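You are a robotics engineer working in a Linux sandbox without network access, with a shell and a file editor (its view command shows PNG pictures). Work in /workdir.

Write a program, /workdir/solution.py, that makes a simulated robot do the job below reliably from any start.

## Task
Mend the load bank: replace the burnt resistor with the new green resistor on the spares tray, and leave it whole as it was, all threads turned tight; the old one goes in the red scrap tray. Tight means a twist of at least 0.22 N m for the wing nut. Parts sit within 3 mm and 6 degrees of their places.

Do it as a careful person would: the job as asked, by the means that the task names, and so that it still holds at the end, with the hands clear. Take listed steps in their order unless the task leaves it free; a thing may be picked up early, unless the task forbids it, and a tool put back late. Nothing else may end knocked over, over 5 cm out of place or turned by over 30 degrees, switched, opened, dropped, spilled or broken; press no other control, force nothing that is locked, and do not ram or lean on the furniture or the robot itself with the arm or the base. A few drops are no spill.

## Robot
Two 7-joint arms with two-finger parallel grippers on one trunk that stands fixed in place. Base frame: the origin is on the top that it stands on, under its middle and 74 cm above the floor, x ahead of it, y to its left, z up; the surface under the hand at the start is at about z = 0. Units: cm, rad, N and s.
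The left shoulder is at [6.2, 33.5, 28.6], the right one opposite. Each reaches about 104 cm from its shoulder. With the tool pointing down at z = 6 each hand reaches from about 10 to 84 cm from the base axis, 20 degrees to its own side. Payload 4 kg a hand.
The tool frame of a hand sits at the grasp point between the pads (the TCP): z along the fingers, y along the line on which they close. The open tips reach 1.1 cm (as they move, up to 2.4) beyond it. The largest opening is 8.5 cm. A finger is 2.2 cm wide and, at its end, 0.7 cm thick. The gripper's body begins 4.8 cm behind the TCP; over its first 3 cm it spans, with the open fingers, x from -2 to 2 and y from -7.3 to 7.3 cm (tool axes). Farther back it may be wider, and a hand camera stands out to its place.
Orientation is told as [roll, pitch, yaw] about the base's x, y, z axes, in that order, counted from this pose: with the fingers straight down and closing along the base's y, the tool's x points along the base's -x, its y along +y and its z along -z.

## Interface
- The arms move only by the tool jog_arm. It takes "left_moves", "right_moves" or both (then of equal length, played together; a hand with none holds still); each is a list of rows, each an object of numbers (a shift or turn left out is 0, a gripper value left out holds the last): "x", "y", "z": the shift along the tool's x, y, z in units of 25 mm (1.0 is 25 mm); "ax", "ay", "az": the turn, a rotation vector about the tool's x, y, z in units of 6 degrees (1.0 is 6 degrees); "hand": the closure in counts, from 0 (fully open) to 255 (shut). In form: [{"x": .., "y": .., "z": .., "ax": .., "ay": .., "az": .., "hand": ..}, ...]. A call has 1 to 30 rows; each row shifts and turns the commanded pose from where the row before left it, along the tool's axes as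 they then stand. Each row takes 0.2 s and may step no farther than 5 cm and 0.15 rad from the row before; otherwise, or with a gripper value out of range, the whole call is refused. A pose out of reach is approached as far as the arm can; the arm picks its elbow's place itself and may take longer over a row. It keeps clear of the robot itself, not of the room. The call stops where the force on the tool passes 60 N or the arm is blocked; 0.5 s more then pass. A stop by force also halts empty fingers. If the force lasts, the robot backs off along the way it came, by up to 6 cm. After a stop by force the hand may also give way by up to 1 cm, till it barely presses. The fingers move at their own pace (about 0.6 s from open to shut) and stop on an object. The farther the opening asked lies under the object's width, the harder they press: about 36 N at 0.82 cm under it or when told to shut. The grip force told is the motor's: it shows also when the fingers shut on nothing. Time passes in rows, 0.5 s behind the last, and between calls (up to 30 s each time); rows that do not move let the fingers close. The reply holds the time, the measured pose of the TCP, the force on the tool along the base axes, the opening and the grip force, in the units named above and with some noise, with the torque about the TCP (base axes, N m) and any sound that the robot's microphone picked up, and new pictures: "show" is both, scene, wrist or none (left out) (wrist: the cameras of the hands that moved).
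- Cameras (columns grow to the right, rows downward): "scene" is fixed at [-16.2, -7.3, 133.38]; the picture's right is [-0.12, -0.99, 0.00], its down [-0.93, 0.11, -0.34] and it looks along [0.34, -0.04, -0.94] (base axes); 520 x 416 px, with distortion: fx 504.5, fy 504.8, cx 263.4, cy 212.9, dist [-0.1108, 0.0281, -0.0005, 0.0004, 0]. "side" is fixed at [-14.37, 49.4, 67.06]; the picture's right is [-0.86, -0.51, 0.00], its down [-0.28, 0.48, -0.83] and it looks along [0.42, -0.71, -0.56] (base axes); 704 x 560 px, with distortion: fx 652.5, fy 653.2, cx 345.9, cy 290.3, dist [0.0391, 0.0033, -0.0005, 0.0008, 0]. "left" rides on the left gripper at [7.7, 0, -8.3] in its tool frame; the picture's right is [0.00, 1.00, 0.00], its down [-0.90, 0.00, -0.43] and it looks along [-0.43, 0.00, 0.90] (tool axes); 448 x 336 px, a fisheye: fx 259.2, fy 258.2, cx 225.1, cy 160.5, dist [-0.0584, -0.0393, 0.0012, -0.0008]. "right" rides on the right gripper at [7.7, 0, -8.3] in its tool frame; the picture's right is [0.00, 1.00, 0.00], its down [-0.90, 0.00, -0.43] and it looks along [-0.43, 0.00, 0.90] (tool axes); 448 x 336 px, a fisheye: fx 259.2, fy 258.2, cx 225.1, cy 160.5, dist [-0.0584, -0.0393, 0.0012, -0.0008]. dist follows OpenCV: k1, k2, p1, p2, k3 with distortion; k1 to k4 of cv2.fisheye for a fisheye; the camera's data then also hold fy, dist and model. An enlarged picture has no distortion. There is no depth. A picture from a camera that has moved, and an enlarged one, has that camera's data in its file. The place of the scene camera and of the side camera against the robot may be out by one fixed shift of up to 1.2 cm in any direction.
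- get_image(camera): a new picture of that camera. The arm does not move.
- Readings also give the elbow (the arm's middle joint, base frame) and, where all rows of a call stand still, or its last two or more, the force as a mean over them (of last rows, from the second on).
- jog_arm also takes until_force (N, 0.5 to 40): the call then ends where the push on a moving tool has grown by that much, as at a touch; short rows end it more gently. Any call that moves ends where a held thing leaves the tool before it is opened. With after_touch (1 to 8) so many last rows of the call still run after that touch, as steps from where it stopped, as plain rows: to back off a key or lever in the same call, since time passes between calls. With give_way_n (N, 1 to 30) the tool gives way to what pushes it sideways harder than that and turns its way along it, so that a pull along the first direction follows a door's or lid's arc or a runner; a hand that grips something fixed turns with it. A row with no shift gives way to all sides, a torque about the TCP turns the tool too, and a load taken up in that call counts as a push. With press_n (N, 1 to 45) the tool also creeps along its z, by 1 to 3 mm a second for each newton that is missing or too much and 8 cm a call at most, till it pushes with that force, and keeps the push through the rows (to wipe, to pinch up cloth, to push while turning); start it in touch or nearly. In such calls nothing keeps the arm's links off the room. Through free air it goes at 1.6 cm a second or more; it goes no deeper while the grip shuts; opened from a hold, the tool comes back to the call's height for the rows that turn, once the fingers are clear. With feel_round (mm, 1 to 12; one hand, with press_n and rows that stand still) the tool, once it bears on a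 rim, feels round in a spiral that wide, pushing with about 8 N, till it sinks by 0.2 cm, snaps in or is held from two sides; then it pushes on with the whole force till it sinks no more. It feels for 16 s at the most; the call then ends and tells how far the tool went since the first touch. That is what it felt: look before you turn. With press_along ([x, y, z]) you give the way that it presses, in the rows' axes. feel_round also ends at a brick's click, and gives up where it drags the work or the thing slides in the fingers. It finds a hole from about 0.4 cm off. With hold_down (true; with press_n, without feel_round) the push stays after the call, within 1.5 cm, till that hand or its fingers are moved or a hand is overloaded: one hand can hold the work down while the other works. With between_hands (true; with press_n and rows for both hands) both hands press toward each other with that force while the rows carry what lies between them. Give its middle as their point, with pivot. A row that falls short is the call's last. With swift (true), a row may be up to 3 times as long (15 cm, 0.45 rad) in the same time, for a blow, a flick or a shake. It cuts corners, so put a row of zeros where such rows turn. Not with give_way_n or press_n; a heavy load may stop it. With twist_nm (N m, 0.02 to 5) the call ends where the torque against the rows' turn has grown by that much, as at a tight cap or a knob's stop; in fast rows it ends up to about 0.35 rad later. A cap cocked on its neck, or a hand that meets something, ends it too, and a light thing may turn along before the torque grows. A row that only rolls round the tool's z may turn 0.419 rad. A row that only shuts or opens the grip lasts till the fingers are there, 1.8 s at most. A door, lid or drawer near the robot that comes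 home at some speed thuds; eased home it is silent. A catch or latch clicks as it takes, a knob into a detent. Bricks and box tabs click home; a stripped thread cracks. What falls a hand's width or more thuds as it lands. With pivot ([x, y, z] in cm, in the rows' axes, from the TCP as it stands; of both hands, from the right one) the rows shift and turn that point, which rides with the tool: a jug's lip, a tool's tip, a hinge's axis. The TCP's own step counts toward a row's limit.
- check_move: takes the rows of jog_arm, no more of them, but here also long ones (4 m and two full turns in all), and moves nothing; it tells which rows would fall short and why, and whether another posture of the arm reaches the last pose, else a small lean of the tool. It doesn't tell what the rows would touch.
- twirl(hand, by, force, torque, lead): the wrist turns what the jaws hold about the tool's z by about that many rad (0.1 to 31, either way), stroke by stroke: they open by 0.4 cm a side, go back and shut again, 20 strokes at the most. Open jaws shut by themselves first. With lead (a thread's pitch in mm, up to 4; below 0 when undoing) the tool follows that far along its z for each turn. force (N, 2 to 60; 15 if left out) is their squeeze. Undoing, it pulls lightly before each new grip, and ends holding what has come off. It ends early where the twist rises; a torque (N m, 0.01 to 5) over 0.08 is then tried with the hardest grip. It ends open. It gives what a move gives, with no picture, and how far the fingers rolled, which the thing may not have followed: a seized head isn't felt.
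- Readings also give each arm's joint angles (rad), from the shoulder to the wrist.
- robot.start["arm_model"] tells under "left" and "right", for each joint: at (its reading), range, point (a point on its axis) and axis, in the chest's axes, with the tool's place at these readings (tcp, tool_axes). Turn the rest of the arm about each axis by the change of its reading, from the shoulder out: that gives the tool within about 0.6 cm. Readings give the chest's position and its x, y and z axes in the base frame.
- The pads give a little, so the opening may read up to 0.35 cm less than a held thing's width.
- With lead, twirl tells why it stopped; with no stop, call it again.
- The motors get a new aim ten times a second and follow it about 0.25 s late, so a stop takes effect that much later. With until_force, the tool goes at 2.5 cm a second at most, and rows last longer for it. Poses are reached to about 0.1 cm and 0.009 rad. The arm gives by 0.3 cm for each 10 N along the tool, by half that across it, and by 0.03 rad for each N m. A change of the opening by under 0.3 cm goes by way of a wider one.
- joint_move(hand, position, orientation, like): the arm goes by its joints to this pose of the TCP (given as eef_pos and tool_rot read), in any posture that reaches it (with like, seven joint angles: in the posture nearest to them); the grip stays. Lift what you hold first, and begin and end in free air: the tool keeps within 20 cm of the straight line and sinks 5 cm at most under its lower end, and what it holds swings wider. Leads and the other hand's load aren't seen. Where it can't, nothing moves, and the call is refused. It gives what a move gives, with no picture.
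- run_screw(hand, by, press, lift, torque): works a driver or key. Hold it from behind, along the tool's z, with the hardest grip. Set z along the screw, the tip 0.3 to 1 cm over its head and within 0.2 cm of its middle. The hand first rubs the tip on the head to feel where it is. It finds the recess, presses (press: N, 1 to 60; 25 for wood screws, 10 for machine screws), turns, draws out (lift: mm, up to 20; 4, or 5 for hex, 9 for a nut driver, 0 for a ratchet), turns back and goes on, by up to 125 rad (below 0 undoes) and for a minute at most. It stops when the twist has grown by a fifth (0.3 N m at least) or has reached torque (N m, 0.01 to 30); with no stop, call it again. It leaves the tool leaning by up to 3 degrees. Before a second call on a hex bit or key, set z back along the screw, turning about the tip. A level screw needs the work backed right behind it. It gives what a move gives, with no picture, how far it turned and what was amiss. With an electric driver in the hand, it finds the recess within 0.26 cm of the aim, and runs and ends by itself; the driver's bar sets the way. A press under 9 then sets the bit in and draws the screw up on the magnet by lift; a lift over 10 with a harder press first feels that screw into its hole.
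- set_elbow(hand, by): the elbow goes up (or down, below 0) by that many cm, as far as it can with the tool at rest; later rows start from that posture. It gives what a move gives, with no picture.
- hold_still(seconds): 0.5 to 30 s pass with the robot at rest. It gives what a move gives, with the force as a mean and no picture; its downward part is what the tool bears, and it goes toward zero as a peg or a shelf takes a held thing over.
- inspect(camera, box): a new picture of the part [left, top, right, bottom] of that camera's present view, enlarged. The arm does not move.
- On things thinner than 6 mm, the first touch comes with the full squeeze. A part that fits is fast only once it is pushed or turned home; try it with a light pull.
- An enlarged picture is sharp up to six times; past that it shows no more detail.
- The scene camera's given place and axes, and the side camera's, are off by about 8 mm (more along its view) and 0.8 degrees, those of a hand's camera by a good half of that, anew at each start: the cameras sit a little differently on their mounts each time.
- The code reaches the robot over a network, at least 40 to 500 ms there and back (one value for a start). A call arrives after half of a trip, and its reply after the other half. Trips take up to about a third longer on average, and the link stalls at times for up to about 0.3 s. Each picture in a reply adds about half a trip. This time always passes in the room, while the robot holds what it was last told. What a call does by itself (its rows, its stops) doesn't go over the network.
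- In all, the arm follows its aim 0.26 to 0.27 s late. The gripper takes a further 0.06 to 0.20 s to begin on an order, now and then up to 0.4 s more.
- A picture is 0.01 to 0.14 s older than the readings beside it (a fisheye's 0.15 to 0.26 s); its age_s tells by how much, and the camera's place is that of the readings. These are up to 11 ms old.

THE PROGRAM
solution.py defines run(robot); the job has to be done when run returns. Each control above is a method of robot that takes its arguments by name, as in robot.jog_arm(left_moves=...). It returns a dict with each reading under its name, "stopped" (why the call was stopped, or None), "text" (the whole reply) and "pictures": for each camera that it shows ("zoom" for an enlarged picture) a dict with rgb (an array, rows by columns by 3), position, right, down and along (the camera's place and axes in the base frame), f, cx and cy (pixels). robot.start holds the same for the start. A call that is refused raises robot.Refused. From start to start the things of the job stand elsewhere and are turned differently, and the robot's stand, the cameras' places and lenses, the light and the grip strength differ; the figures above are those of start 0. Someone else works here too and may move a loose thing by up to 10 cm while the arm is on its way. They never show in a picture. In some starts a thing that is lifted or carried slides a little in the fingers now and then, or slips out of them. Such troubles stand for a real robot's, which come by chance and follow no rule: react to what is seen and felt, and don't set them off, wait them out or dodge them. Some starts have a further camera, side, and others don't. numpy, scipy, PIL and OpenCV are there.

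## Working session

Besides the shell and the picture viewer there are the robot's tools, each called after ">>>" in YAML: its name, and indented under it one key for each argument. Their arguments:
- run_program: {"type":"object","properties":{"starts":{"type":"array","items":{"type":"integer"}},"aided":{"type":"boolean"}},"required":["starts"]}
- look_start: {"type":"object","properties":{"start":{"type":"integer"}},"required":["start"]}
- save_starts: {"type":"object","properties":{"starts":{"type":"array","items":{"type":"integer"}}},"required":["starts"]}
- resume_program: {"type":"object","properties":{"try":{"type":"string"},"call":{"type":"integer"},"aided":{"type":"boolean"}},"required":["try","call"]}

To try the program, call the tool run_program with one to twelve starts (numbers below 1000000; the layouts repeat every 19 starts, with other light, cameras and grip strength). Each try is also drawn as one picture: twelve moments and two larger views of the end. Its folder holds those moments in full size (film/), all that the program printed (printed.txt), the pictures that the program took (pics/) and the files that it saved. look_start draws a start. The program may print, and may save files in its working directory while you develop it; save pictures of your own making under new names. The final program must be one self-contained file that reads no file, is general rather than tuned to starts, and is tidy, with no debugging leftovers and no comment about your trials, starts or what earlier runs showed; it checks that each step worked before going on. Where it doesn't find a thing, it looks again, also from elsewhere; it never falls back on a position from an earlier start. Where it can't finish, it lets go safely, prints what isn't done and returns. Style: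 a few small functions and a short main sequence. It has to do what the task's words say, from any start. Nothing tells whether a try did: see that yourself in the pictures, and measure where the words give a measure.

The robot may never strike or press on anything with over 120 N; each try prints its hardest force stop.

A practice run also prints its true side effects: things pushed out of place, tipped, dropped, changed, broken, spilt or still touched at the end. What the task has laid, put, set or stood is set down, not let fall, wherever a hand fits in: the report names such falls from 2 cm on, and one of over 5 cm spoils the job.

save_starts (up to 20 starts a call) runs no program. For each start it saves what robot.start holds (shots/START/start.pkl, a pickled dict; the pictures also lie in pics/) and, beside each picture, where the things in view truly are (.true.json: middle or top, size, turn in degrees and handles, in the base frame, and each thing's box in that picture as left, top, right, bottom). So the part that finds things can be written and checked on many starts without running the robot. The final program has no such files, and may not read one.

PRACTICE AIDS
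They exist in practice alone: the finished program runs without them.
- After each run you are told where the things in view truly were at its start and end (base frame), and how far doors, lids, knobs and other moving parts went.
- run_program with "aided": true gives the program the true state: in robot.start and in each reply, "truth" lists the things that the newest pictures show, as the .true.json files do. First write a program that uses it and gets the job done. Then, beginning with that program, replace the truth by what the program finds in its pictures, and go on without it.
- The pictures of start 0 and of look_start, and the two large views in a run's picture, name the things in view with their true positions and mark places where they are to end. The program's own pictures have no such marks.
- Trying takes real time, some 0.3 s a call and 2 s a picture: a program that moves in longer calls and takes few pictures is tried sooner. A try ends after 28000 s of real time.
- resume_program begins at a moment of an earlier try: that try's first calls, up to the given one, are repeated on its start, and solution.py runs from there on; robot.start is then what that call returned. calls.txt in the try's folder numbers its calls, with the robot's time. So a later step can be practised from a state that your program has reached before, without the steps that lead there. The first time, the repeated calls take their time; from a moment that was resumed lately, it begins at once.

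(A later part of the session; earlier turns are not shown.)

```bash
cd /workdir && ls && wc -l src/*.py && cat src/a_geom.py src/b_vision.py
```

```text
__pycache__
build.sh
dev
pics
runs
shots
solution.py
src
src_v1
src_v2
start0
view
  137 src/a_geom.py
  186 src/b_vision.py
  179 src/c_arm.py
  193 src/d_bench.py
  227 src/e_find.py
  342 src/f_work.py
 1264 total
"""Mend the load bank with the right arm, guided by its hand camera and by touch."""
import dataclasses
import functools
import itertools

import cv2
import numpy as np
from numpy import cos, pi, sin
from numpy.linalg import inv, norm
from scipy.optimize import least_squares
from scipy.spatial.transform import Rotation


# ---------------------------------------------------------------- poses (4 x 4, cm and rad)

def nudge(vector):
    """The pose for a shift and a rotation vector."""
    T = np.eye(4)
    T[:3, 3] = vector[:3]
    T[:3, :3] = Rotation.from_rotvec(vector[3:]).as_matrix()
    return T


def pose(x=0.0, y=0.0, z=0.0, yaw=0.0, pitch=0.0):
    return nudge([x, y, z, 0, 0, yaw]) @ nudge([0, 0, 0, 0, pitch, 0])


def apply(T, points):
    return np.asarray(points) @ T[:3, :3].T + T[:3, 3]


def raised(T, height):
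    """The pose moved straight up or down to this height."""
    return pose(z=height - T[2, 3]) @ T


def heading(T):
    return np.arctan2(T[1, 0], T[0, 0])


def wrap(angle, period=2 * pi):
    return (angle + period / 2) % period - period / 2


def apart(A, B):
    return norm(A[:2, 3] - B[:2, 3])


def unit(vectors):
    return vectors / (norm(vectors, axis=-1, keepdims=True) + 1e-9)


# ---------------------------------------------------------------- shapes of the parts

def box(size, x=0.0, y=0.0, z=0.0, pitch=0.0):
    return "box", pose(x, y, z, pitch=pitch) @ np.diag([*np.divide(size, 2), 1])


def drum(radius, low, high, x=0.0):
    return "drum", pose(x, 0, (low + high) / 2) @ np.diag([radius, radius, (high - low) / 2, 1])


def ring(radius, z, x=0.0):
    return "ring", pose(x, 0, z) @ np.diag([radius, radius, 1, 1])


def placed(shapes, T):
    return [(kind, T @ S) for kind, S in shapes]


RODS = (-4.2, 4.2)
ROD_TOP, THREAD_START, BAR_TOP, SPIGOT_TOP, LEAD = 16.8, 16.1, 15.5, 3.1, 0.1
BUSH = [drum(2.2, 0.7, 1.8), drum(1.2, 0, 0.7), ring(0.42, 1.8)]
STUD = [drum(0.3, 1.3, ROD_TOP - 0.1), ring(0.2, ROD_TOP)] + placed(BUSH, pose(z=SPIGOT_TOP, pitch=pi))
BASE = [box((17.9, 9.92, 1.15), z=0.575)] + [shape for x in RODS for shape in placed(STUD, pose(x))]
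TUBE = [drum(2.0, 0, 11), ring(1.295, 10.88)]
LUGS = [box((1.4, 0.17, 0.8), 2.7, 0, z) for z in (0.95, 10.05)]
BAR = [box((13.2, 2.2, 1.0), z=0.5)] + [ring(0.42, 1.0, x) for x in RODS]
NUT = [drum(0.695, 0, 0.95), ring(0.39, 0.95)] + [box((1.5, 0.33, 0.72), s * 1.08, 0, 0.98, -s * 0.97) for s in (-1, 1)]
TRAY = [wall for s in (-1, 1) for wall in (box((17, 0.5, 3.5), 0, s * 5.75, 1.75), box((0.5, 11, 3.5), s * 8.25, 0, 1.75))]

CORNERS = np.array(list(itertools.product((-1, 1), repeat=3)))
BOX_EDGES = [(a, b) for a, b in itertools.combinations(CORNERS, 2) if (a != b).sum() == 1]


def outline(shapes, eye, step):
    """Points on the edges of the shapes as seen from the eye, and the edges' directions."""
    points, ways = [], []
    for kind, S in shapes:
        lines = list(BOX_EDGES) if kind == "box" else []
        if kind != "box":
            a = np.linspace(0, 2 * pi, max(12, int(2 * pi * norm(S[:3, 0]) / step)), endpoint=False)
            for z in (1, -1) if kind == "drum" else (0,):
                points.append(apply(S, np.c_[cos(a), sin(a), np.full(len(a), z)]))
                ways.append(np.c_[-sin(a), cos(a), 0 * a] @ S[:3, :3].T)
        x, y, _ = apply(inv(S), eye)
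        if kind == "drum" and np.hypot(x, y) > 1.5:
            for a in np.arctan2(y, x) + np.array([-1, 1]) * np.arccos(1 / np.hypot(x, y)):
                lines.append(([cos(a), sin(a), -1], [cos(a), sin(a), 1]))
        for a, b in (apply(S, line) for line in lines):
            count = int(round(norm(b - a) / step))
            points.append(a + np.outer((np.arange(count) + 0.5) / max(count, 1), b - a))
            ways.append(np.tile(b - a, (count, 1)))
    return np.vstack(points), unit(np.vstack(ways))


def lowest(shapes):
    return outline(shapes, [0, 0, 1000], 0.2)[0][:, 2].min()


def hidden(points, eye, shapes):
    """Which points lie behind or inside the shapes, seen from the eye."""
    out = np.zeros(len(points), bool)
    for kind, S in shapes:
        if kind == "ring":
            continue
        to_unit = inv(S @ np.diag([*(1 - 0.015 / norm(S[:3, :3], axis=0)), 1]))
        p = apply(to_unit, points)
        d = apply(to_unit, eye) - p + 1e-9
        enter, leave = np.sort([(-1 - p) / d, (1 - p) / d], axis=0)
        enter, leave = np.maximum(enter.max(1), 0), np.minimum(leave.min(1), 1)
        if kind == "drum":
            a, b, c = (d[:, :2] ** 2).sum(1), (p * d)[:, :2].sum(1), (p[:, :2] ** 2).sum(1) - 1
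            root = np.sqrt(np.maximum(b * b - a * c, 0))
            enter, leave = np.maximum(enter, (-b - root) / a), np.minimum(leave, (root - b) / a)
        out |= enter < leave
    return out


def gaps(points, shapes):
    """Each point's distance from the room that the shapes sweep as they come down along their z."""
    out = np.full(len(points), np.inf)
    for _, S in shapes:
        p = apply(inv(S), points)
        beyond = np.maximum(np.c_[np.abs(p[:, :2]), -p[:, 2]] - 1, 0)
        out = np.minimum(out, norm(beyond * norm(S[:3, :3], axis=0), axis=1))
    return out


# ---------------------------------------------------------------- seeing

def sample(image, uv):
    """The image's values at these pixel places; zero outside it."""
    flat = np.ascontiguousarray(uv, np.float32).reshape(-1, 1, 2)
    parts = [cv2.remap(image, flat[i:i + 30000], None, cv2.INTER_LINEAR) for i in range(0, len(flat), 30000)]
    return np.concatenate(parts).reshape(uv.shape[:-1] + image.shape[2:])


class View:
    """A picture with its camera; for the hand camera also the tool's pose and the fingers."""

    def __init__(self, picture, tool=np.eye(4), fingers=(), mount=np.eye(4)):
        self.lens, self.tool, self.fingers, self.mount = picture, tool, list(fingers), mount
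        self.told = np.eye(4)
        self.told[:3] = np.array([picture[key] for key in ("right", "down", "along", "position")]).T
        self.light = np.log(cv2.GaussianBlur(picture["rgb"].astype(np.float32), (0, 0), 0.8) + 20)
        gx, gy = (cv2.Sobel(self.light, -1, *order, scale=1 / 8) for order in ((1, 0), (0, 1)))
        self.grain = np.dstack([(gx * gx - gy * gy).mean(2), (2 * gx * gy).mean(2)])
        self.grain /= np.sqrt(norm(self.grain, axis=2, keepdims=True)) + 1e-9
        self.faint = max(2.5 * np.median(norm(self.grain, axis=2)), 0.008)

    def colours(self):
        """Masks of the colours that matter, judged against the mat; "any" is what the hand leaves in sight."""
        light = np.log(cv2.GaussianBlur(self.lens["rgb"].astype(np.float32), (0, 0), 1.0) + 5)
        tint, level = light[..., [0, 2]] - light[..., [1]], light[..., 1]
        votes, *bins = np.histogram2d(*tint.reshape(-1, 2).T, 50, [(-0.4, 0.1)] * 2,
                                      weights=((level > 4) * np.clip(-tint.mean(2), 0, 0.12) ** 3).ravel())
        peak = np.unravel_index(cv2.GaussianBlur(votes, (0, 0), 1.5).argmax(), votes.shape)
        tint -= [bins[0][peak[0]] + 0.005, bins[1][peak[1]] + 0.005]
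        mat = (norm(tint, axis=2) < 0.08) & (level > 3.4)
        red, green = tint[..., 0] > 0.7, (tint[..., 0] < 0.05) & (tint[..., 1] < -0.15)
        grey, level = ~(mat | red | green), level - np.median(level[mat])
        sight = (light.max(2) > 2.8).astype(np.float32)
        for shape in self.fingers:
            corners = self.project(outline([shape], self.camera()[:3, 3], 0.5)[0])
            cv2.fillConvexPoly(sight, cv2.convexHull(np.clip(corners, -2000, 2000).astype(np.int32)), 0)
        masks = dict(any=1, mat=mat, red=red, not_red=~red, green=green, grey=grey,
                     dark=grey & (level < 0.05), pale=grey & (level > -0.2))
        return {name: mask * sight for name, mask in masks.items()}

    def camera(self, mount=None):
        return self.tool @ (self.mount if mount is None else mount) @ inv(self.tool) @ self.told

    def project(self, points, mount=None):
        lens = self.lens
        x, y, z = np.moveaxis(apply(inv(self.camera(mount)), points), -1, 0)
        k, r = lens.get("dist", np.zeros(4)), np.hypot(x, y) + 1e-9
        if lens.get("model") == "fisheye":
            a = np.minimum(np.arctan2(r, z), 1.3)
            bent = a * (1 + k[0] * a ** 2 + k[1] * a ** 4 + k[2] * a ** 6 + k[3] * a ** 8)
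        else:
            a = r / np.maximum(z, r / 2)
            bent = a * (1 + k[0] * a ** 2 + k[1] * a ** 4)
        return np.stack([lens["f"] * bent * x / r + lens["cx"],
                         lens.get("fy", lens["f"]) * bent * y / r + lens["cy"]], -1)

    def within(self, uv):
        return np.all((uv > 3) & (uv < np.array(self.light.shape[1::-1]) - 4), -1)

    def scale(self, points):
        """Pixels per cm at these points."""
        return self.lens["f"] / norm(points - self.camera()[:3, 3], axis=-1)

    def edges(self, shapes, screens, step):
        """The shapes' edge points in sight: places, pixels, normals in the picture, pixels per cm."""
        eye = self.camera()[:3, 3]
        points, ways = outline(shapes, eye, step)
        uv = self.project(points)
        along = self.project(points + 0.01 * ways) - uv
        scale = self.scale(points)
        keep = self.within(uv) & (norm(along, axis=1) > 0.003 * scale)
        keep &= ~hidden(points, eye, shapes + screens + self.fingers)
        return points[keep], uv[keep], unit(along[keep])[:, ::-1] * [1, -1], scale[keep]

    def match(self, shapes, screens, reach):
        """For each edge point in sight the likeliest edge in the picture, and its weight."""
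        points, uv, normal, scale = self.edges(shapes, screens, min(6 / self.scale(shapes[0][1][:3, 3]), 0.3))
        if not len(points):
            return points, uv, normal, scale, scale
        spread = np.maximum(reach * scale, 1.2)
        grid = np.linspace(-2.5, 2.5, int(min(20 * spread.max(), 300)) | 1)
        places = uv[:, None] + (spread[:, None] * grid)[..., None] * normal[:, None]
        strength = np.maximum((sample(self.grain, places) * doubled(normal)[:, None]).sum(-1), 0)
        peak = (strength > np.roll(strength, 1, 1)) & (strength >= np.roll(strength, -1, 1))
        peak[:, [0, -1]] = False
        weight = peak * strength ** 2 / (strength ** 2 + self.faint ** 2)
        best = np.arange(len(uv)), (weight * strength ** 0.3 * np.exp(-grid ** 2 / 2)).argmax(1)
        return points, places[best], normal, spread, weight[best]


def doubled(normal):
    """Directions with twice the angle, so that an edge's two signs count alike."""
    x, y = normal.T
    return np.c_[x * x - y * y, 2 * x * y]


def fit(shapes, T, views, slack, screens=(), reach=0.3, calibrate=False):
    """Refine a pose on the pictures' edges; slack is how far each of its six freedoms may be out.

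    Returns the pose and the share of its outline that is seen. With calibrate the hand
    camera's mount is solved for as well.
    """
    slack = np.r_[slack, [0.5] * 3 + [0.02] * 3 if calibrate else [0] * 6]
    free, mount, x = np.eye(12)[slack > 0] * slack, views[0].mount, np.zeros((slack > 0).sum())
    for reach in np.geomspace(reach, 0.025, 6):
        now = T @ nudge((x @ free)[:6])
        found = [view.match(placed(shapes, now), list(screens), reach) for view in views]

        def misses(x):
            moved, aim = T @ nudge((x @ free)[:6]) @ inv(now), mount @ nudge((x @ free)[6:])
            return [((view.project(apply(moved, points), aim) - uv) * normal).sum(1) / spread
                    for view, (points, uv, normal, spread, _) in zip(views, found)]

        def residuals(x):
            miss = 2 * np.concatenate(misses(x))
            return np.r_[x, trust * np.sign(miss) * np.sqrt(np.log1p(miss ** 2))]

        weight = np.concatenate([f[4] for f in found])
        trust = np.concatenate([f[4] * np.sqrt(40 / max(len(f[4]), 40)) for f in found])
        x = least_squares(residuals, x, max_nfev=8).x
        for view in views:
            view.mount = mount @ nudge((x @ free)[6:])
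    seen = weight * (np.abs(np.concatenate(misses(x))) < 1)
    return T @ nudge((x @ free)[:6]), seen.sum() / max(len(seen), 20)


def lattice(half_x, half_y, pitch, z=0.0):
    x, y = (np.arange(-(half // pitch), half // pitch + 1) * pitch for half in (half_x, half_y))
    return np.array([(a, b, z) for a in x for b in y])


def border(half_x, half_y, z=0.0):
    return np.array([(half_x * a, half_y * b, z) for a, b, _ in lattice(1, 1, 0.5) if max(abs(a), abs(b)) == 1])


def circle(radius, z, x=0.0):
    return np.array([(x + radius * cos(a), radius * sin(a), z) for a in np.arange(8) * pi / 4])


def share(views, colour, points, screens=None):
    """The share of the points (last but one axis) in sight that show this colour."""
    hits, seen = 0, 0.1 * points.shape[-2]
    for view in views:
        uv = view.project(points)
        if screens:
            uv[hidden(points, view.camera()[:3, 3], screens)] = -9
        hits, seen = hits + sample(view.colours[colour], uv).sum(-1), seen + sample(view.colours["any"], uv).sum(-1)
    return hits / seen


def peaks(scores, places, spacing, count):
    """The (row, column) of the highest scores whose places (columns) lie apart."""
    for _ in range(count):
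        i, j = np.unravel_index(scores.argmax(), scores.shape)
        yield i, j
        scores[:, norm(places - places[j], axis=1) < spacing] = -np.inf


def spot(cues, views, places, turns=(0,), count=1):
    """The poses at these places where a thing's colours are met best, each with its score (0 to 1)."""
    scores = np.array([np.prod([share(views, colour, apply(pose(yaw=turn), points) + places[:, None])
                                for colour, points in cues], 0) for turn in turns])
    return [(scores[i, j] ** (1 / len(cues)), pose(*places[j], turns[i])) for i, j in peaks(scores, places, 6, count)]


def search(shapes, T, views, span, turns=(0,), screens=(), count=3):
    """The poses within span of T, turned by one of the turns, that lie best on the pictures' edges."""
    size = max(norm(S[:3, :3], axis=0).max() for _, S in shapes)
    scales = [view.scale(T[:3, 3]) for view in views]
    pitch = max(span / 40, 0.08, 1 / max(scales))
    shifts = lattice(span, span, pitch)
    poses = [pose(*T[:3, 3], turn) @ pose(*-T[:3, 3]) @ T for turn in turns]
    scores = np.zeros((len(poses), len(shifts)))
    for view, scale in zip(views, scales):
        field = view.grain / (norm(view.grain, axis=2, keepdims=True) + 2 * view.faint)
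        field = cv2.GaussianBlur(field, (0, 0), max(0.6 * pitch * scale, 0.7))
        for score, P in zip(scores, poses):
            points, _, normal, _ = view.edges(placed(shapes, P), list(screens), size / 7)
            if len(points):
                values = sample(field, view.project(points + shifts[:, None])) * doubled(normal)
                score += values.sum((1, 2)) / np.sqrt(len(points))
    return [pose(*shifts[j]) @ poses[i] for i, j in peaks(scores, shifts, 3 * pitch, count)]
```

```bash
cd /workdir && cat src/c_arm.py src/d_bench.py
```

```text
# ---------------------------------------------------------------- the arm

CEILING = 33    # the height at which the hand passes over all on the table and the arm stays under any shelf


class Stuck(Exception):
    """A step did not work."""


class Arm:
    """One arm. Its poses are those of the TCP with z up the hand and x toward the hand camera."""

    def __init__(self, robot, side):
        self.robot, self.side, self.reply = robot, side, robot.start
        self.lens, self.mount, self.hold = robot.start["pictures"][side], np.eye(4), 0
        joints = robot.start["arm_model"][side]["point"]
        self.shoulder = np.add(robot.start["chest position"], [*joints[0][:2], joints[1][2]])
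        self.camera = inv(self.pose) @ View(self.lens).told

    def read(self, name):
        return np.array(self.reply[f"{self.side}_{name}"])

    @property
    def pose(self):
        turn = Rotation.from_euler("xyz", self.read("tool_rot")).as_rotvec()
        return nudge([*self.read("eef_pos"), *turn]) @ pose(yaw=pi)

    def bearing(self, T):
        """The heading at which the wrist is in the middle of its range: camera away from the shoulder."""
        x, y, _ = T[:3, 3] - self.shoulder
        return np.arctan2(y, x)

    def wound(self, T):
        """How far the wrist is turned from the middle of its range at this pose."""
        return wrap(heading(T) - self.bearing(T))

    def jog(self, rows, **options):
        """Play rows; returns why they were stopped, if they were."""
        if "hand" in rows[0]:
            self.hold = 0
        for i in range(0, len(rows), 30):
            self.reply = self.robot.jog_arm(**{f"{self.side}_moves": rows[i:i + 30]}, **options)
            if self.reply["stopped"]:
                break
        if self.read("grip_width") < self.hold - 0.5:
            self.hold = 0
            raise Stuck("the part slipped out of the fingers")
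        return self.reply["stopped"]

    def rows(self, goal, step=4.0):
        """Rows along the straight line to a pose; the wrist turns the way it has room for."""
        start, wrist = self.pose, self.read("joint angles")[6]
        turn = self.wound(goal) - wrist - wrap(self.wound(start) - wrist) + wrap(self.bearing(goal) - self.bearing(start))
        leans = [Rotation.from_matrix((pose(yaw=-heading(T)) @ T)[:3, :3]).as_rotvec() for T in (start, goal)]
        shift, lean = goal[:3, 3] - start[:3, 3], leans[1] - leans[0]
        count = int(max(norm(shift) / step, (abs(turn) + norm(lean)) / 0.14)) + 1
        path = [pose(*start[:3, 3] + s * shift, heading(start) + s * turn) @ nudge([0, 0, 0, *leans[0] + s * lean])
                for s in np.linspace(0, 1, count + 1)]
        return [row(inv(a) @ b) for a, b in zip(path, path[1:])]

    def reaches(self, goal):
        """Go straight to a pose; tells whether the arm got there."""
        stopped = self.jog(self.rows(goal) + [{}])
        if stopped:
            raise Stuck(f"the arm was held up: {stopped}")
        return norm(self.pose[:3, 3] - goal[:3, 3]) < 1 and abs(wrap(heading(self.pose) - heading(goal))) < 0.1

    def go(self, goal):
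        if not self.reaches(goal):
            raise Stuck(f"the arm does not reach {goal[:3, 3].round()}")

    def unwind(self):
        """Draw the hand in, high over the table, and take the posture in which the joints have most room."""
        bearing = np.clip(self.bearing(self.pose), -0.6, 1.0)
        home = pose(*self.shoulder[:2], CEILING, bearing) @ pose(30)
        self.reaches(raised(self.pose, CEILING))
        self.reaches(pose(*home[:3, 3], bearing + self.wound(self.pose)))
        try:
            self.reply = self.robot.set_elbow(hand=self.side, by=30)
            self.reply = self.robot.joint_move(hand=self.side, position=home[:3, 3].tolist(),
                                               orientation=[0, 0, float(wrap(bearing + pi))],
                                               like=[float(bearing), 0, 0, 1.8, 0, 1.3, 0])
        except self.robot.Refused as reason:
            raise Stuck(f"the arm cannot change its posture: {reason}")

    def crosses(self, goal):
        """Rise to the goal's height and cross over to it, well clear of the shoulder; tells whether it got there."""
        stops = [raised(self.pose, goal[2, 3])] if self.pose[2, 3] < goal[2, 3] - 1.5 else []
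        swing = wrap(self.bearing(goal) - self.bearing(self.pose))
        if abs(swing) > 1:
            x, y, _ = apply(pose(*self.shoulder, self.bearing(goal) - swing / 2), [30, 0, 0])
            stops.append(pose(x, y, max(self.pose[2, 3], goal[2, 3]), heading(self.pose) + swing / 2))
        for stop in stops:
            self.reaches(stop)
        return self.reaches(goal)

    def travel(self, goal):
        """Cross over to a pose, if need be from a fresh posture."""
        if not self.crosses(goal) or abs(self.read("joint angles")[0]) > 2.1:
            self.unwind()
            if not self.crosses(goal):
                raise Stuck(f"the arm does not reach {goal[:3, 3].round()}")

    def feel(self, goal, step=0.5, force=4.0):
        """Move gently to a pose unless something is met on the way; tells whether it was."""
        met = self.jog(self.rows(goal, step), until_force=force)
        if not met and norm(self.pose[:3, 3] - goal[:3, 3]) > 1:
            raise Stuck(f"the arm does not reach {goal[:3, 3].round()}")
        return bool(met)

    def feel_round(self):
        """Press lightly downward and feel round for the opening."""
        self.jog([{}] * 2, press_n=8, feel_round=3, press_along=(self.pose[2, :3] * [-1, 1, 1]).tolist())

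    def settle(self, goal, point=(0, 0, 0)):
        """Work off the last of the miss at a pose, judged sideways at a point that rides with the hand."""
        for _ in range(4):
            miss = inv(self.pose) @ goal
            if norm((apply(goal, point) - apply(self.pose, point))[:2]) < 0.06 and abs(miss[2, 3]) < 0.15:
                break
            self.jog([row(miss, 0.7), {}])

    def open(self, width):
        self.jog([grip_row(width)])

    def roll(self, angle, width=None, lead=0.0, **options):
        """Set the opening and turn the hand about its own axis; returns why it was stopped, if it was."""
        count = int(abs(angle) / 0.41) + 1
        rows = [row(pose(z=lead * angle / count / (2 * pi), yaw=angle / count))] * count
        return self.jog(rows if width is None else [grip_row(width)] + rows, **options)

    def twist(self):
        """The torque on the hand about the upright, as the mean of a few readings."""
        moments = [self.robot.hold_still(seconds=0.5)[f"{self.side}_moment"] for _ in range(4)]
        return np.mean(moments, 0)[2]

    def view(self, picture):
        return View(picture, self.pose, placed(gripper(self.read("grip_width")), self.pose), self.mount)

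    def glance(self):
        """The hand camera's whole picture."""
        return self.view(self.robot.get_image(camera=self.side)["pictures"][self.side])

    def look(self, points):
        """An enlarged picture of these points."""
        told = self.pose @ self.camera
        lens = dict(self.lens, **dict(zip(("right", "down", "along", "position"), told[:3].T)))
        uv, size = self.view(lens).project(points), np.array(lens["rgb"].shape[1::-1])
        half = np.clip(np.ptp(uv, axis=0).max() / 2 + 8, 38, 150)
        middle = np.clip((uv.min(0) + uv.max(0)) / 2, half, size - half)
        frame = [int(edge) for edge in (*middle - half, *middle + half)]
        return self.view(self.robot.inspect(camera=self.side, box=frame)["pictures"]["zoom"])


def row(move, part=1.0):
    """A jog row for a move given in the hand's frame, or for a part of it."""
    turn = Rotation.from_matrix(move[:3, :3]).as_rotvec(degrees=True)
    values = part * np.r_[move[:3, 3] / 2.5, turn / 6] * [1, -1, -1, 1, -1, -1]
    return dict(zip(("x", "y", "z", "ax", "ay", "az"), values.tolist()))


def grip_row(width):
    return {"hand": float(np.clip(255 * (1 - width / 8.5), 0, 255))}


def gripper(width):
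    """The shapes of the fingers and the body at this opening, in the hand's frame."""
    tip, half = 2.3 - 1.3 * (width / 8.5) ** 2.5, width / 2
    shapes = [box((7.5, 7.5, 6), z=10)]
    for side in (-1, 1):
        shapes += [box((2.4, 0.75, 3.8), 0, side * (half + 0.375), 1.9 - tip),
                   box((2.0, 1.0, 3.6), 0, side * (half + 1.0), 2.2 - tip),
                   box((3.6, 4.4, 6.0), 0, side * (half + 2.2), 6.3 - tip)]
    return shapes


PALM_AND_CAMERA = [box((4, 8, 2), z=5.8), box((7, 8, 2), 7, 0, 6.5)]


# ---------------------------------------------------------------- the parts and the bench

OVER_BANK = ROD_TOP + 5.2       # the TCP's height at which the fingers and a flat part pass over the bank
OVER_BANK_TALL = OVER_BANK + 8  # the same with a resistor
NUT_GRIP = 2.6                  # the TCP's height above a nut's foot


@dataclasses.dataclass(eq=False)
class Form:
    """How a thing looks and is gripped, as it stands or as it lies after a fall."""
    shapes: list
    cues: list                  # colours, and the points that show them
    period: float               # the turn after which its body looks the same; 0 if it is round
    grips: list = ()            # the hand's poses on it
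    width: float = 0.0          # between the pads
    opening: float = 0.0
    carry: float = OVER_BANK
    tip: float = 0.0            # if it has fallen over: the angle by which the hand tips it back
    lugs: tuple = ()

    @property
    def body(self):
        return self.shapes + list(self.lugs)

    def size(self):
        """Half its length, half its width, and its height."""
        return np.abs(outline(self.body, [0, 0, 100], 0.5)[0]).max(0)

    @property
    def bounds(self):
        return [box(self.size * [2, 2, 1], z=self.size[2] / 2)]


class Part:
    """A thing of the job and where it is. It has the properties of its present form; the first is upright."""

    def __init__(self, name, *forms):
        self.name, self.forms, self.form = name, forms, forms[0]
        self.seat = None        # its pose in the whole bank
        self.holder = None      # the bank or the arm, if it rides with one
        self.local = None       # its pose on the holder; None while it is not found

    def __getattr__(self, name):
        return getattr(self.form, name)

    @property
    def pose(self):
        return self.holder.pose @ self.local if self.holder else self.local

    @property
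    def found(self):
        return self.local is not None and getattr(self.holder, "found", True)

    def put(self, T, holder=None):
        self.holder, self.local = holder, inv(holder.pose) @ T if holder else T


def grips(height, angles=(0,), leans=(0, 8, -8, 16, -16, 24, -24, 31), back=0.0):
    """The hand's poses at these headings (each also half a turn on) and leans, this far back from a height."""
    return [pose(0, 0, height, angle + half, np.radians(lean)) @ pose(z=back)
            for lean in leans for angle in angles for half in (0, pi)]


def tumbled(shapes, middle, tilt, roll=0.0):
    """The shapes as they lie with their top tipped toward x, and this height of their axis over the origin."""
    shapes = placed(shapes, pose(pitch=tilt) @ pose(z=-middle, yaw=pi / 2 + roll))
    return placed(shapes, pose(z=-lowest(shapes)))


def new_nut():
    cues = [("grey", lattice(1, 0, 0.5, 1)), ("mat", circle(2.8, 0))]
    fallen = [Form(tumbled(NUT, 1.4, *rest), cues, 2 * pi, [pose(z=2.25)], 3.5, 5.4, OVER_BANK_TALL, tip=1.05)
              for rest in ((pi / 2, 0.3), (pi / 2, -0.3), (2.1, 0), (pi, 0))]
    return Part("wing nut", Form(NUT, cues, pi, grips(NUT_GRIP, leans=[0]), 1.35, 4.6), *fallen)


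def new_bush():
    cues, round_about = [("pale", circle(1.6, 1.8)), ("mat", circle(4.2, 0))], np.arange(8) * pi / 8
    by_the_corner = [G @ pose(1.1, 0, 2.05) for G in grips(0.12, round_about, [-50])]
    on_rim = [("pale", lattice(0, 1.6, 0.8, 2.2)), cues[1]]
    return Part("ceramic bush", Form(BUSH, cues, 0, grips(2.8, round_about), 4.4, 6.2),
                Form(tumbled(BUSH, 1.25, pi / 2), on_rim, 2 * pi, grips(2.2, leans=(35, -50), back=1.7)[::3],
                     4.4, 6.2, OVER_BANK_TALL, tip=pi / 2),
                Form(tumbled(BUSH, 0, pi), cues, 0, by_the_corner, 4.4, 6.2, OVER_BANK_TALL, tip=pi / 2))


def new_resistor(name):
    upright = [("pale", circle(1.7, 11)), ("green", np.outer((2, 3.5, 5, 6.5), (0, 0, 1))), ("mat", circle(8.5, 0))]
    lying = [("green", lattice(4, 1, 1, 2)), ("mat", border(8, 5))]
    return Part(name, Form(TUBE, upright, 0, grips(10.8, np.linspace(-0.8, 0.8, 7)), 3.95, 5.8, OVER_BANK_TALL, lugs=LUGS),
                Form(tumbled(TUBE, 5.5, pi / 2), lying, pi, grips(2, leans=(35, -50), back=1.1),
                     3.95, 5.8, OVER_BANK_TALL, tip=pi / 2))


BANK_CUES = [("dark", border(8, 4, 1.3)), ("mat", border(10.5, 6.5)), ("mat", border(12, 8)),
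             ("grey", np.vstack([circle(1.2, 14.5, x) for x in RODS]))]
TRAY_CUES = [("red", np.vstack([border(7, 4.5, 3.5), border(8, 5.5, 3.5)])),
             ("not_red", np.vstack([border(9.5, 7, 3), border(10.5, 8, 3)]))]
BAR_CUES = [("grey", lattice(6, 0, 1, 1)), ("mat", border(8.5, 3))]


class Bench:
    """The robot and all that is known of the things before it."""

    def __init__(self, robot):
        self.robot, self.arm, self.idle = robot, Arm(robot, "right"), Arm(robot, "left")
        self.bank, self.tray = Part("load bank", Form(BASE, BANK_CUES, pi)), Part("scrap tray", Form(TRAY, TRAY_CUES, pi))
        self.bar = Part("clamp bar", Form(BAR, BAR_CUES, pi, grips(2.55), 2.2, 4.2))
        self.nuts, self.bush, self.other_bush = [new_nut(), new_nut()], new_bush(), new_bush()
        self.burnt, self.sound, self.spare = (new_resistor(f"{kind} resistor") for kind in ("burnt", "sound", "new"))
        self.parts = [self.bank, self.tray, self.bar, *self.nuts, self.bush, self.other_bush,
                      self.burnt, self.sound, self.spare]
        self.views, self.clutter, self.mat = [], np.zeros((0, 3)), np.zeros((0, 3))
        x, y, _ = self.arm.shoulder
        self.trunk = [drum(7.3, 0, 14), drum(2.5, 14, 24, -1)]
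        self.trunk += placed([drum(5.5, 0, 35)], pose(x, y)) + placed([drum(5.5, 0, 35)], pose(x, -y))
        self.assemble(RODS[0])

    def assemble(self, rod):
        """Note the bank as whole, with the burnt resistor on this rod."""
        seats = {self.nuts[0]: pose(rod, 0, BAR_TOP), self.nuts[1]: pose(-rod, 0, BAR_TOP), self.bar: pose(z=14.5),
                 self.bush: pose(rod, 0, 12.7), self.other_bush: pose(-rod, 0, 12.7),
                 self.burnt: pose(rod, 0, 2.4, -pi / 2), self.sound: pose(-rod, 0, 2.4, -pi / 2)}
        for part, seat in seats.items():
            part.holder, part.local, part.seat = self.bank, seat, seat
        self.spare.seat = self.burnt.seat

    def whole(self, part):
        """A part's shapes with those of the parts on it, in its own frame."""
        return part.shapes + [s for other in self.parts if other.holder is part for s in placed(other.body, other.local)]

    def around(self, *parts):
        """The shapes of all things that have been found, but for these parts and what they hold."""
        others = [p for p in self.parts if p not in parts and (p.holder or p) not in parts and p.found]
        return [shape for other in others for shape in placed(other.body, other.pose)]

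    def room(self, places, *but):
        """Each place's distance from the nearest thing that has been found standing on the table."""
        standing = [p for p in self.parts if p.found and not p.holder and p not in but]
        return gaps(places + [0, 0, 50], [shape for p in standing for shape in placed(p.bounds, p.pose)])

    def held(self):
        return next((part for part in self.parts if part.holder is self.arm), None)

    def glance(self):
        """The hand camera's whole picture, less what the held part hides."""
        view, part = self.arm.glance(), self.held()
        view.fingers += placed(part.bounds, part.pose) if part else []
        return view

    def chart(self):
        """Note how high unknown things may stand: all is taken as filled that was never seen against the mat."""
        cells, levels = lattice(50, 90, 1.5) + [40, 0, 0], np.array([0, 3, 6, 10, 15, 22, 27])
        points = cells[:, None] + np.outer(levels, (0, 0, 1))
        free = sum(sample(view.colours["mat"], view.project(points)) > 0.9 for view in self.views) > 0
        cells[:, 2] = np.where(free.any(1), levels[free.argmax(1)], 36)
        self.mat, tops = cells[cells[:, 2] == 0], cells[self.room(cells) > 2.5]
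        self.clutter = np.vstack([tops[tops[:, 2] > depth] - [0, 0, depth] for depth in (0, 9, 18)])

    def rating(self, part=None, load=()):
        """A function that tells how ill a hand's pose suits the arm and its surroundings; inf if it cannot be."""
        arm, (opening, carry) = self.arm, (part.opening, part.carry) if part else (8.5, OVER_BANK)
        solid = outline(self.around(part, arm) + self.trunk, [0, 0, 1000], 1.0)[0]
        if self.burnt.holder is self.bank and self.tray.found:
            solid = np.vstack([solid, apply(self.tray.pose, circle(3.5, 12))])
        hand = gripper(opening) + PALM_AND_CAMERA + list(load)

        def rate(G):
            low, high = (norm(apply(T, [0, 0, 31]) - arm.shoulder) for T in (G, raised(G, max(G[2, 3], carry))))
            if abs(arm.wound(G)) > 2.2 or low < 25.3 or high > 71:
                return np.inf
            middle = apply(G, [0, 0, 15])[:2]
            near = [gaps(p[norm(p[:, :2] - middle, axis=1) < 22], placed(hand, G)) for p in (solid, self.clutter)]
            if (near[0] < 0.3).any():
                return np.inf
            crowding = sum((np.maximum(3 - gap, 0) ** 2).sum() for gap in near)
            return 0.03 * crowding + 0.3 * arm.wound(G) ** 2 + 6 * norm(G[:2, 2]) + 0.5 * max(27 - low, high - 69, 0)

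        return rate


def headings(arm, places):
    """Upright poses at these places, at several headings within the wrist's range."""
    return [pose(*place, arm.bearing(pose(*place)) + turn) for place in places for turn in np.linspace(-1.6, 1.6, 5)]


def cheapest(options, cost):
    """The option that costs least, or None if none can be."""
    costs = [cost(option) for option in options]
    return options[np.argmin(costs)] if costs and min(costs) < np.inf else None
```

```bash
cd /workdir && cat src/e_find.py
```

```text
# ---------------------------------------------------------------- finding the parts

SEEN = 0.45     # the share of its outline by which a part counts as seen


def turns_within(form, span=np.inf):
    """The turns to try for a thing whose rim may be out by span."""
    step = 0.4 / form.size[0]
    count = int(min(span / 0.4, form.period / 2 / step))
    return np.arange(-count, count + 1) * step


def frame(form, margin):
    """Points round a thing, for a picture to take in."""
    x, y, z = form.size + [margin, margin, 0]
    return np.vstack([border(x, y), border(x, y, z)])


def recognise(bench, part, view, span, turns):
    """The pose within span of a part's at which it best fits the picture, and the share of it that is seen there."""
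    shapes, screens, play = bench.whole(part), bench.around(part), min(span, 1)
    slack = [play, play, 0.1 * (part.holder is bench.bank), 0, 0, 0.2 * bool(part.period)]
    guesses = search(shapes, part.pose, [view], span, turns, screens, count=2)
    T, seen = max((fit(shapes, guess, [view], slack, screens, min(span, 0.3)) for guess in guesses), key=lambda f: f[1])
    if part.lugs:
        screens = screens + placed(shapes, T)
        guesses = search(part.lugs, T, [view], 0, np.arange(0, 2 * pi, 0.06), screens, count=1)
        T = fit(part.lugs, guesses[0], [view], [0, 0, 0, 0, 0, 0.2], screens, reach=0.15)[0]
    return T, seen


def examine(bench, part, span, focus=None):
    """Look closely at a part where it should be, and correct its pose; tells whether it is there."""
    if part is bench.tray:
        places = lattice(span + 1, span + 1, 0.5) + part.pose[:3, 3]
        (seen, T), = spot(part.cues, [bench.glance()], places, turns_within(part)[::2])
        there = seen > 0.75
    else:
        view = bench.arm.look(apply(part.pose, frame(part, span) if focus is None else focus))
        T, seen = recognise(bench, part, view, span, turns_within(part, span))
        there = seen > SEEN
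    if there:
        part.put(T)
    return there


def identify(bench, part, guess):
    """Look closely at where a part may be, and note it in the form that fits best; tells whether one does."""
    part.put(guess)
    if len(part.forms) == 1:
        there = examine(bench, part, span=3)
    else:
        view, found = bench.arm.look(apply(guess, np.vstack([frame(form, 2.5) for form in part.forms]))), []
        for part.form in part.forms:
            T, seen = recognise(bench, part, view, 2.5, turns_within(part))
            length = len(view.edges(placed(part.shapes, T), bench.around(part), 0.2)[0])
            found.append(((seen - 0.35) * length * (1 if part.tip else 1.3), seen > SEEN + 0.1, T, part.form))
        _, there, part.local, part.form = max(found, key=lambda f: f[0])
    if not there or bench.room(part.pose[None, :3, 3], part, bench.tray)[0] == 0:
        part.put(None)
    return part.found


def overlook(bench, place):
    """Bring the hand camera high over a place, or as near to it as is safe."""
    rate = bench.rating()
    options = headings(bench.arm, lattice(24, 24, 6, CEILING) + [*place[:2], 0])
    goal = cheapest(options, lambda G: rate(G) + 0.2 * norm(G[:2, 3] - place[:2]))
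    if goal is not None:
        bench.arm.travel(goal)
    return goal is not None


def candidates(bench, part, views, middle):
    """The poses round about the middle at which the pictures show the part's colours, likeliest first."""
    places = lattice(42, 42, min(part.forms[0].size[1] / 2.5, 1.5) + 0.3) + [*middle[:2], 0]
    places = places[bench.room(places, part, bench.tray) > 1]
    found = [f for form in part.forms[:2] for f in spot(form.cues, views, places, turns_within(form)[::3], count=3)]
    found = [T for score, T in sorted(found, key=lambda f: 0.003 * apart(f[1], pose(*middle)) - f[0]) if score > 0.45]
    return [T for i, T in enumerate(found) if all(apart(T, other) > 2 for other in found[:i])][:4]


def seek(bench, part, middle, views=()):
    """Find a part anew: in the pictures at hand, else from over the middle, else from further round about."""
    last = part.local
    try:
        for place in [None] * bool(views) + [middle, *circle(20, 0) + middle]:
            part.put(None)
            if place is not None:
                views = [bench.glance()] if overlook(bench, place) else []
            for T in candidates(bench, part, views, middle) if views else ():
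                if overlook(bench, T[:3, 3]) and identify(bench, part, T):
                    return
        raise Stuck(f"the {part.name} cannot be found")
    finally:
        if not part.found:
            part.form, part.local = part.forms[0], last


def locate(bench, part, focus=None):
    """Make sure of a part's place; tells whether it was still about where it had been."""
    before = part.pose
    if part.holder is bench.bank:
        stayed = locate(bench, bench.bank, about(part.local))
        if stayed and part in bench.nuts and not sight_seated(bench, part):
            raise Stuck("the wing nut is not seen on its rod")
        return stayed
    if examine(bench, part, 1.5, focus):
        return apart(before, part.pose) < 1.5 and abs(wrap(heading(part.pose) - heading(before), part.period or 2 * pi)) < 0.3
    seek(bench, part, before[:3, 3])
    if part is bench.bank and abs(wrap(heading(part.pose) - heading(before))) > pi / 2:
        part.put(part.pose @ pose(yaw=pi))
    return False


def about(seat):
    """The points to look at, in the bank's frame, for work at a seat."""
    x, _, z = seat[:3, 3]
    return np.vstack([circle(4, z, x), circle(4, ROD_TOP, x)] if x else [border(8, 3, ROD_TOP)])


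def sight_seated(bench, part):
    """Correct how a part on the bank is turned; tells whether it is there."""
    view = bench.arm.look(apply(part.pose, frame(part, 0.7)))
    T, seen = recognise(bench, part, view, 0.16, turns_within(part, np.inf if part in bench.nuts else 0))
    part.local = part.local @ pose(yaw=heading(inv(part.pose) @ T))
    return seen > SEEN


def sight_held(bench, part):
    """Correct how a part sits in the fingers, also if it has slid; tells whether it is seen there."""
    arm = bench.arm
    view, shapes = arm.look(apply(part.pose, frame(part, 0.3))), placed(part.body, part.local)
    firm = fit(shapes, arm.pose, [view], [0.2, 0.2, 0.05, 0.01, 0.02, 0.05])
    slid = fit(shapes, arm.pose, [view], [0.5, 0.2, 0.5, 0.02, 0.15, 0.15], reach=0.7)
    T, seen = slid if slid[1] > firm[1] + 0.08 else firm
    if seen > SEEN:
        part.put(T @ part.local, arm)
    return seen > SEEN


def fixed_views(robot):
    cameras = [name for name in ("scene", "side") if name in robot.start["pictures"]]
    return [View(robot.get_image(camera=name)["pictures"][name]) for name in cameras]


def guess_bank(bench, view):
    """Where a fixed camera's picture shows the bank best, and the share of it that is seen there."""
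    shapes = [shape for shape in bench.whole(bench.bank) if norm(shape[1][:3, 0]) > 1.5]
    found = []
    for _, T in spot(BANK_CUES, [view], lattice(45, 80, 1.5) + [45, 0, 0], np.arange(12) * pi / 12, count=3):
        T = search(shapes, T, [view], 3, np.arange(-3, 4) * 0.07, count=1)[0]
        found.append(fit(shapes, T, [view], [1, 1, 0, 0, 0, 0.1]))
    return max(found, key=lambda found: found[1])


def find_bank(bench):
    """Find the bank roughly, take the idle arm out of the way, and bring the hand camera over the bank."""
    idle, bank = bench.idle, bench.bank
    bench.views = fixed_views(bench.robot)
    bench.chart()
    for view in bench.views:
        T, seen = guess_bank(bench, view)
        if seen > 0.48:
            bank.put(T)
            break
    for goal in (raised(idle.pose, CEILING), pose(30, 50, CEILING, heading(idle.pose))):
        idle.jog([row(inv(idle.pose) @ goal, 1 / 20)] * 20)
    bench.arm.unwind()
    if not bank.found or not overlook(bench, T[:3, 3]) or not examine(bench, bank, span=4):
        seek(bench, bank, bench.arm.pose[:3, 3])


def walk_round(bench):
    """Enlarged pictures of the bank from several sides; the whole pictures are kept for the chart."""
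    arm, rate, close = bench.arm, bench.rating(), []
    for turn, x, y, z in ((0, 4, 0, CEILING), (-1.6, 0, 7, 27), (-1.6, 0, -7, 27), (0, -4, 0, 24), (1.6, 0, 7, 27), (1.6, 0, -7, 27)):
        goal = pose(*bench.bank.pose[:2, 3], z, arm.bearing(bench.bank.pose) + turn) @ pose(x, y)
        if rate(goal) < np.inf:
            arm.jog(arm.rows(goal) + [{}] * 2)
            close.append(arm.look(apply(bench.bank.pose, np.vstack([border(9, 5), border(7, 2, 17)]))))
            bench.views.append(arm.glance())
    return close


def calibrate(bench, views):
    """Solve for the bank's pose and the hand camera's mount together."""
    shapes, T = bench.whole(bench.bank), bench.bank.pose
    shifts = np.concatenate([(search(shapes, T, [view], 3, count=1)[0] - T)[:2, 3] for view in views])
    causes = np.vstack([np.c_[np.eye(2), -view.tool[:2, :2]] for view in views])
    shift = least_squares(lambda x: np.r_[causes @ x - shifts, x / 10], np.zeros(4), loss="soft_l1", f_scale=0.2).x
    T = pose(*shift[:2]) @ T
    for view in views:
        view.mount = pose(*shift[2:]) @ view.mount
    for reach in (0.6, 0.2):
        T, seen = fit(shapes, T, views, [1, 1, 0, 0, 0, 0.1], reach=reach, calibrate=True)
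    if seen < SEEN or len(views) < 3:
        raise Stuck("the load bank is not seen well enough")
    bench.bank.put(T)
    for seer in (bench.arm, *bench.views):
        seer.mount = views[0].mount


def survey(bench):
    """Learn the hand camera's mount from the bank, tell the resistors apart, and find the tray and the spare."""
    find_bank(bench)
    arm, bank, bench.views = bench.arm, bench.bank, []
    views = walk_round(bench)
    calibrate(bench, views)
    shapes, T = bench.whole(bank), bank.pose
    lugs = placed(LUGS, bench.burnt.seat) + placed(LUGS, bench.sound.seat)
    bodies = [shape for shape in placed(shapes, T) if norm(shape[1][:3, 1]) > 0.1]
    bank.put(max((T, T @ pose(yaw=pi)), key=lambda T: fit(lugs, T, views, [0.05, 0.05, 0, 0, 0, 0], bodies, 0.05)[1]))
    coats = {x: apply(bank.pose, np.vstack([circle(2.05, z, x) for z in np.arange(4.5, 11.6, 0.5)])) for x in RODS}
    bench.assemble(min(RODS, key=lambda x: share(views, "green", coats[x], bodies)))
    for view in fixed_views(bench.robot):
        seen_at, seen = guess_bank(bench, view)
        if seen > 0.48 and apart(seen_at, bank.pose) < 5:
            view.mount = pose(*(bank.pose - seen_at)[:3, 3])
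            bench.views.append(view)
    bench.chart()
    for part in (bench.tray, bench.spare):
        seek(bench, part, bank.pose[:3, 3], bench.views)
        bench.views.append(arm.glance())
    bench.chart()
```

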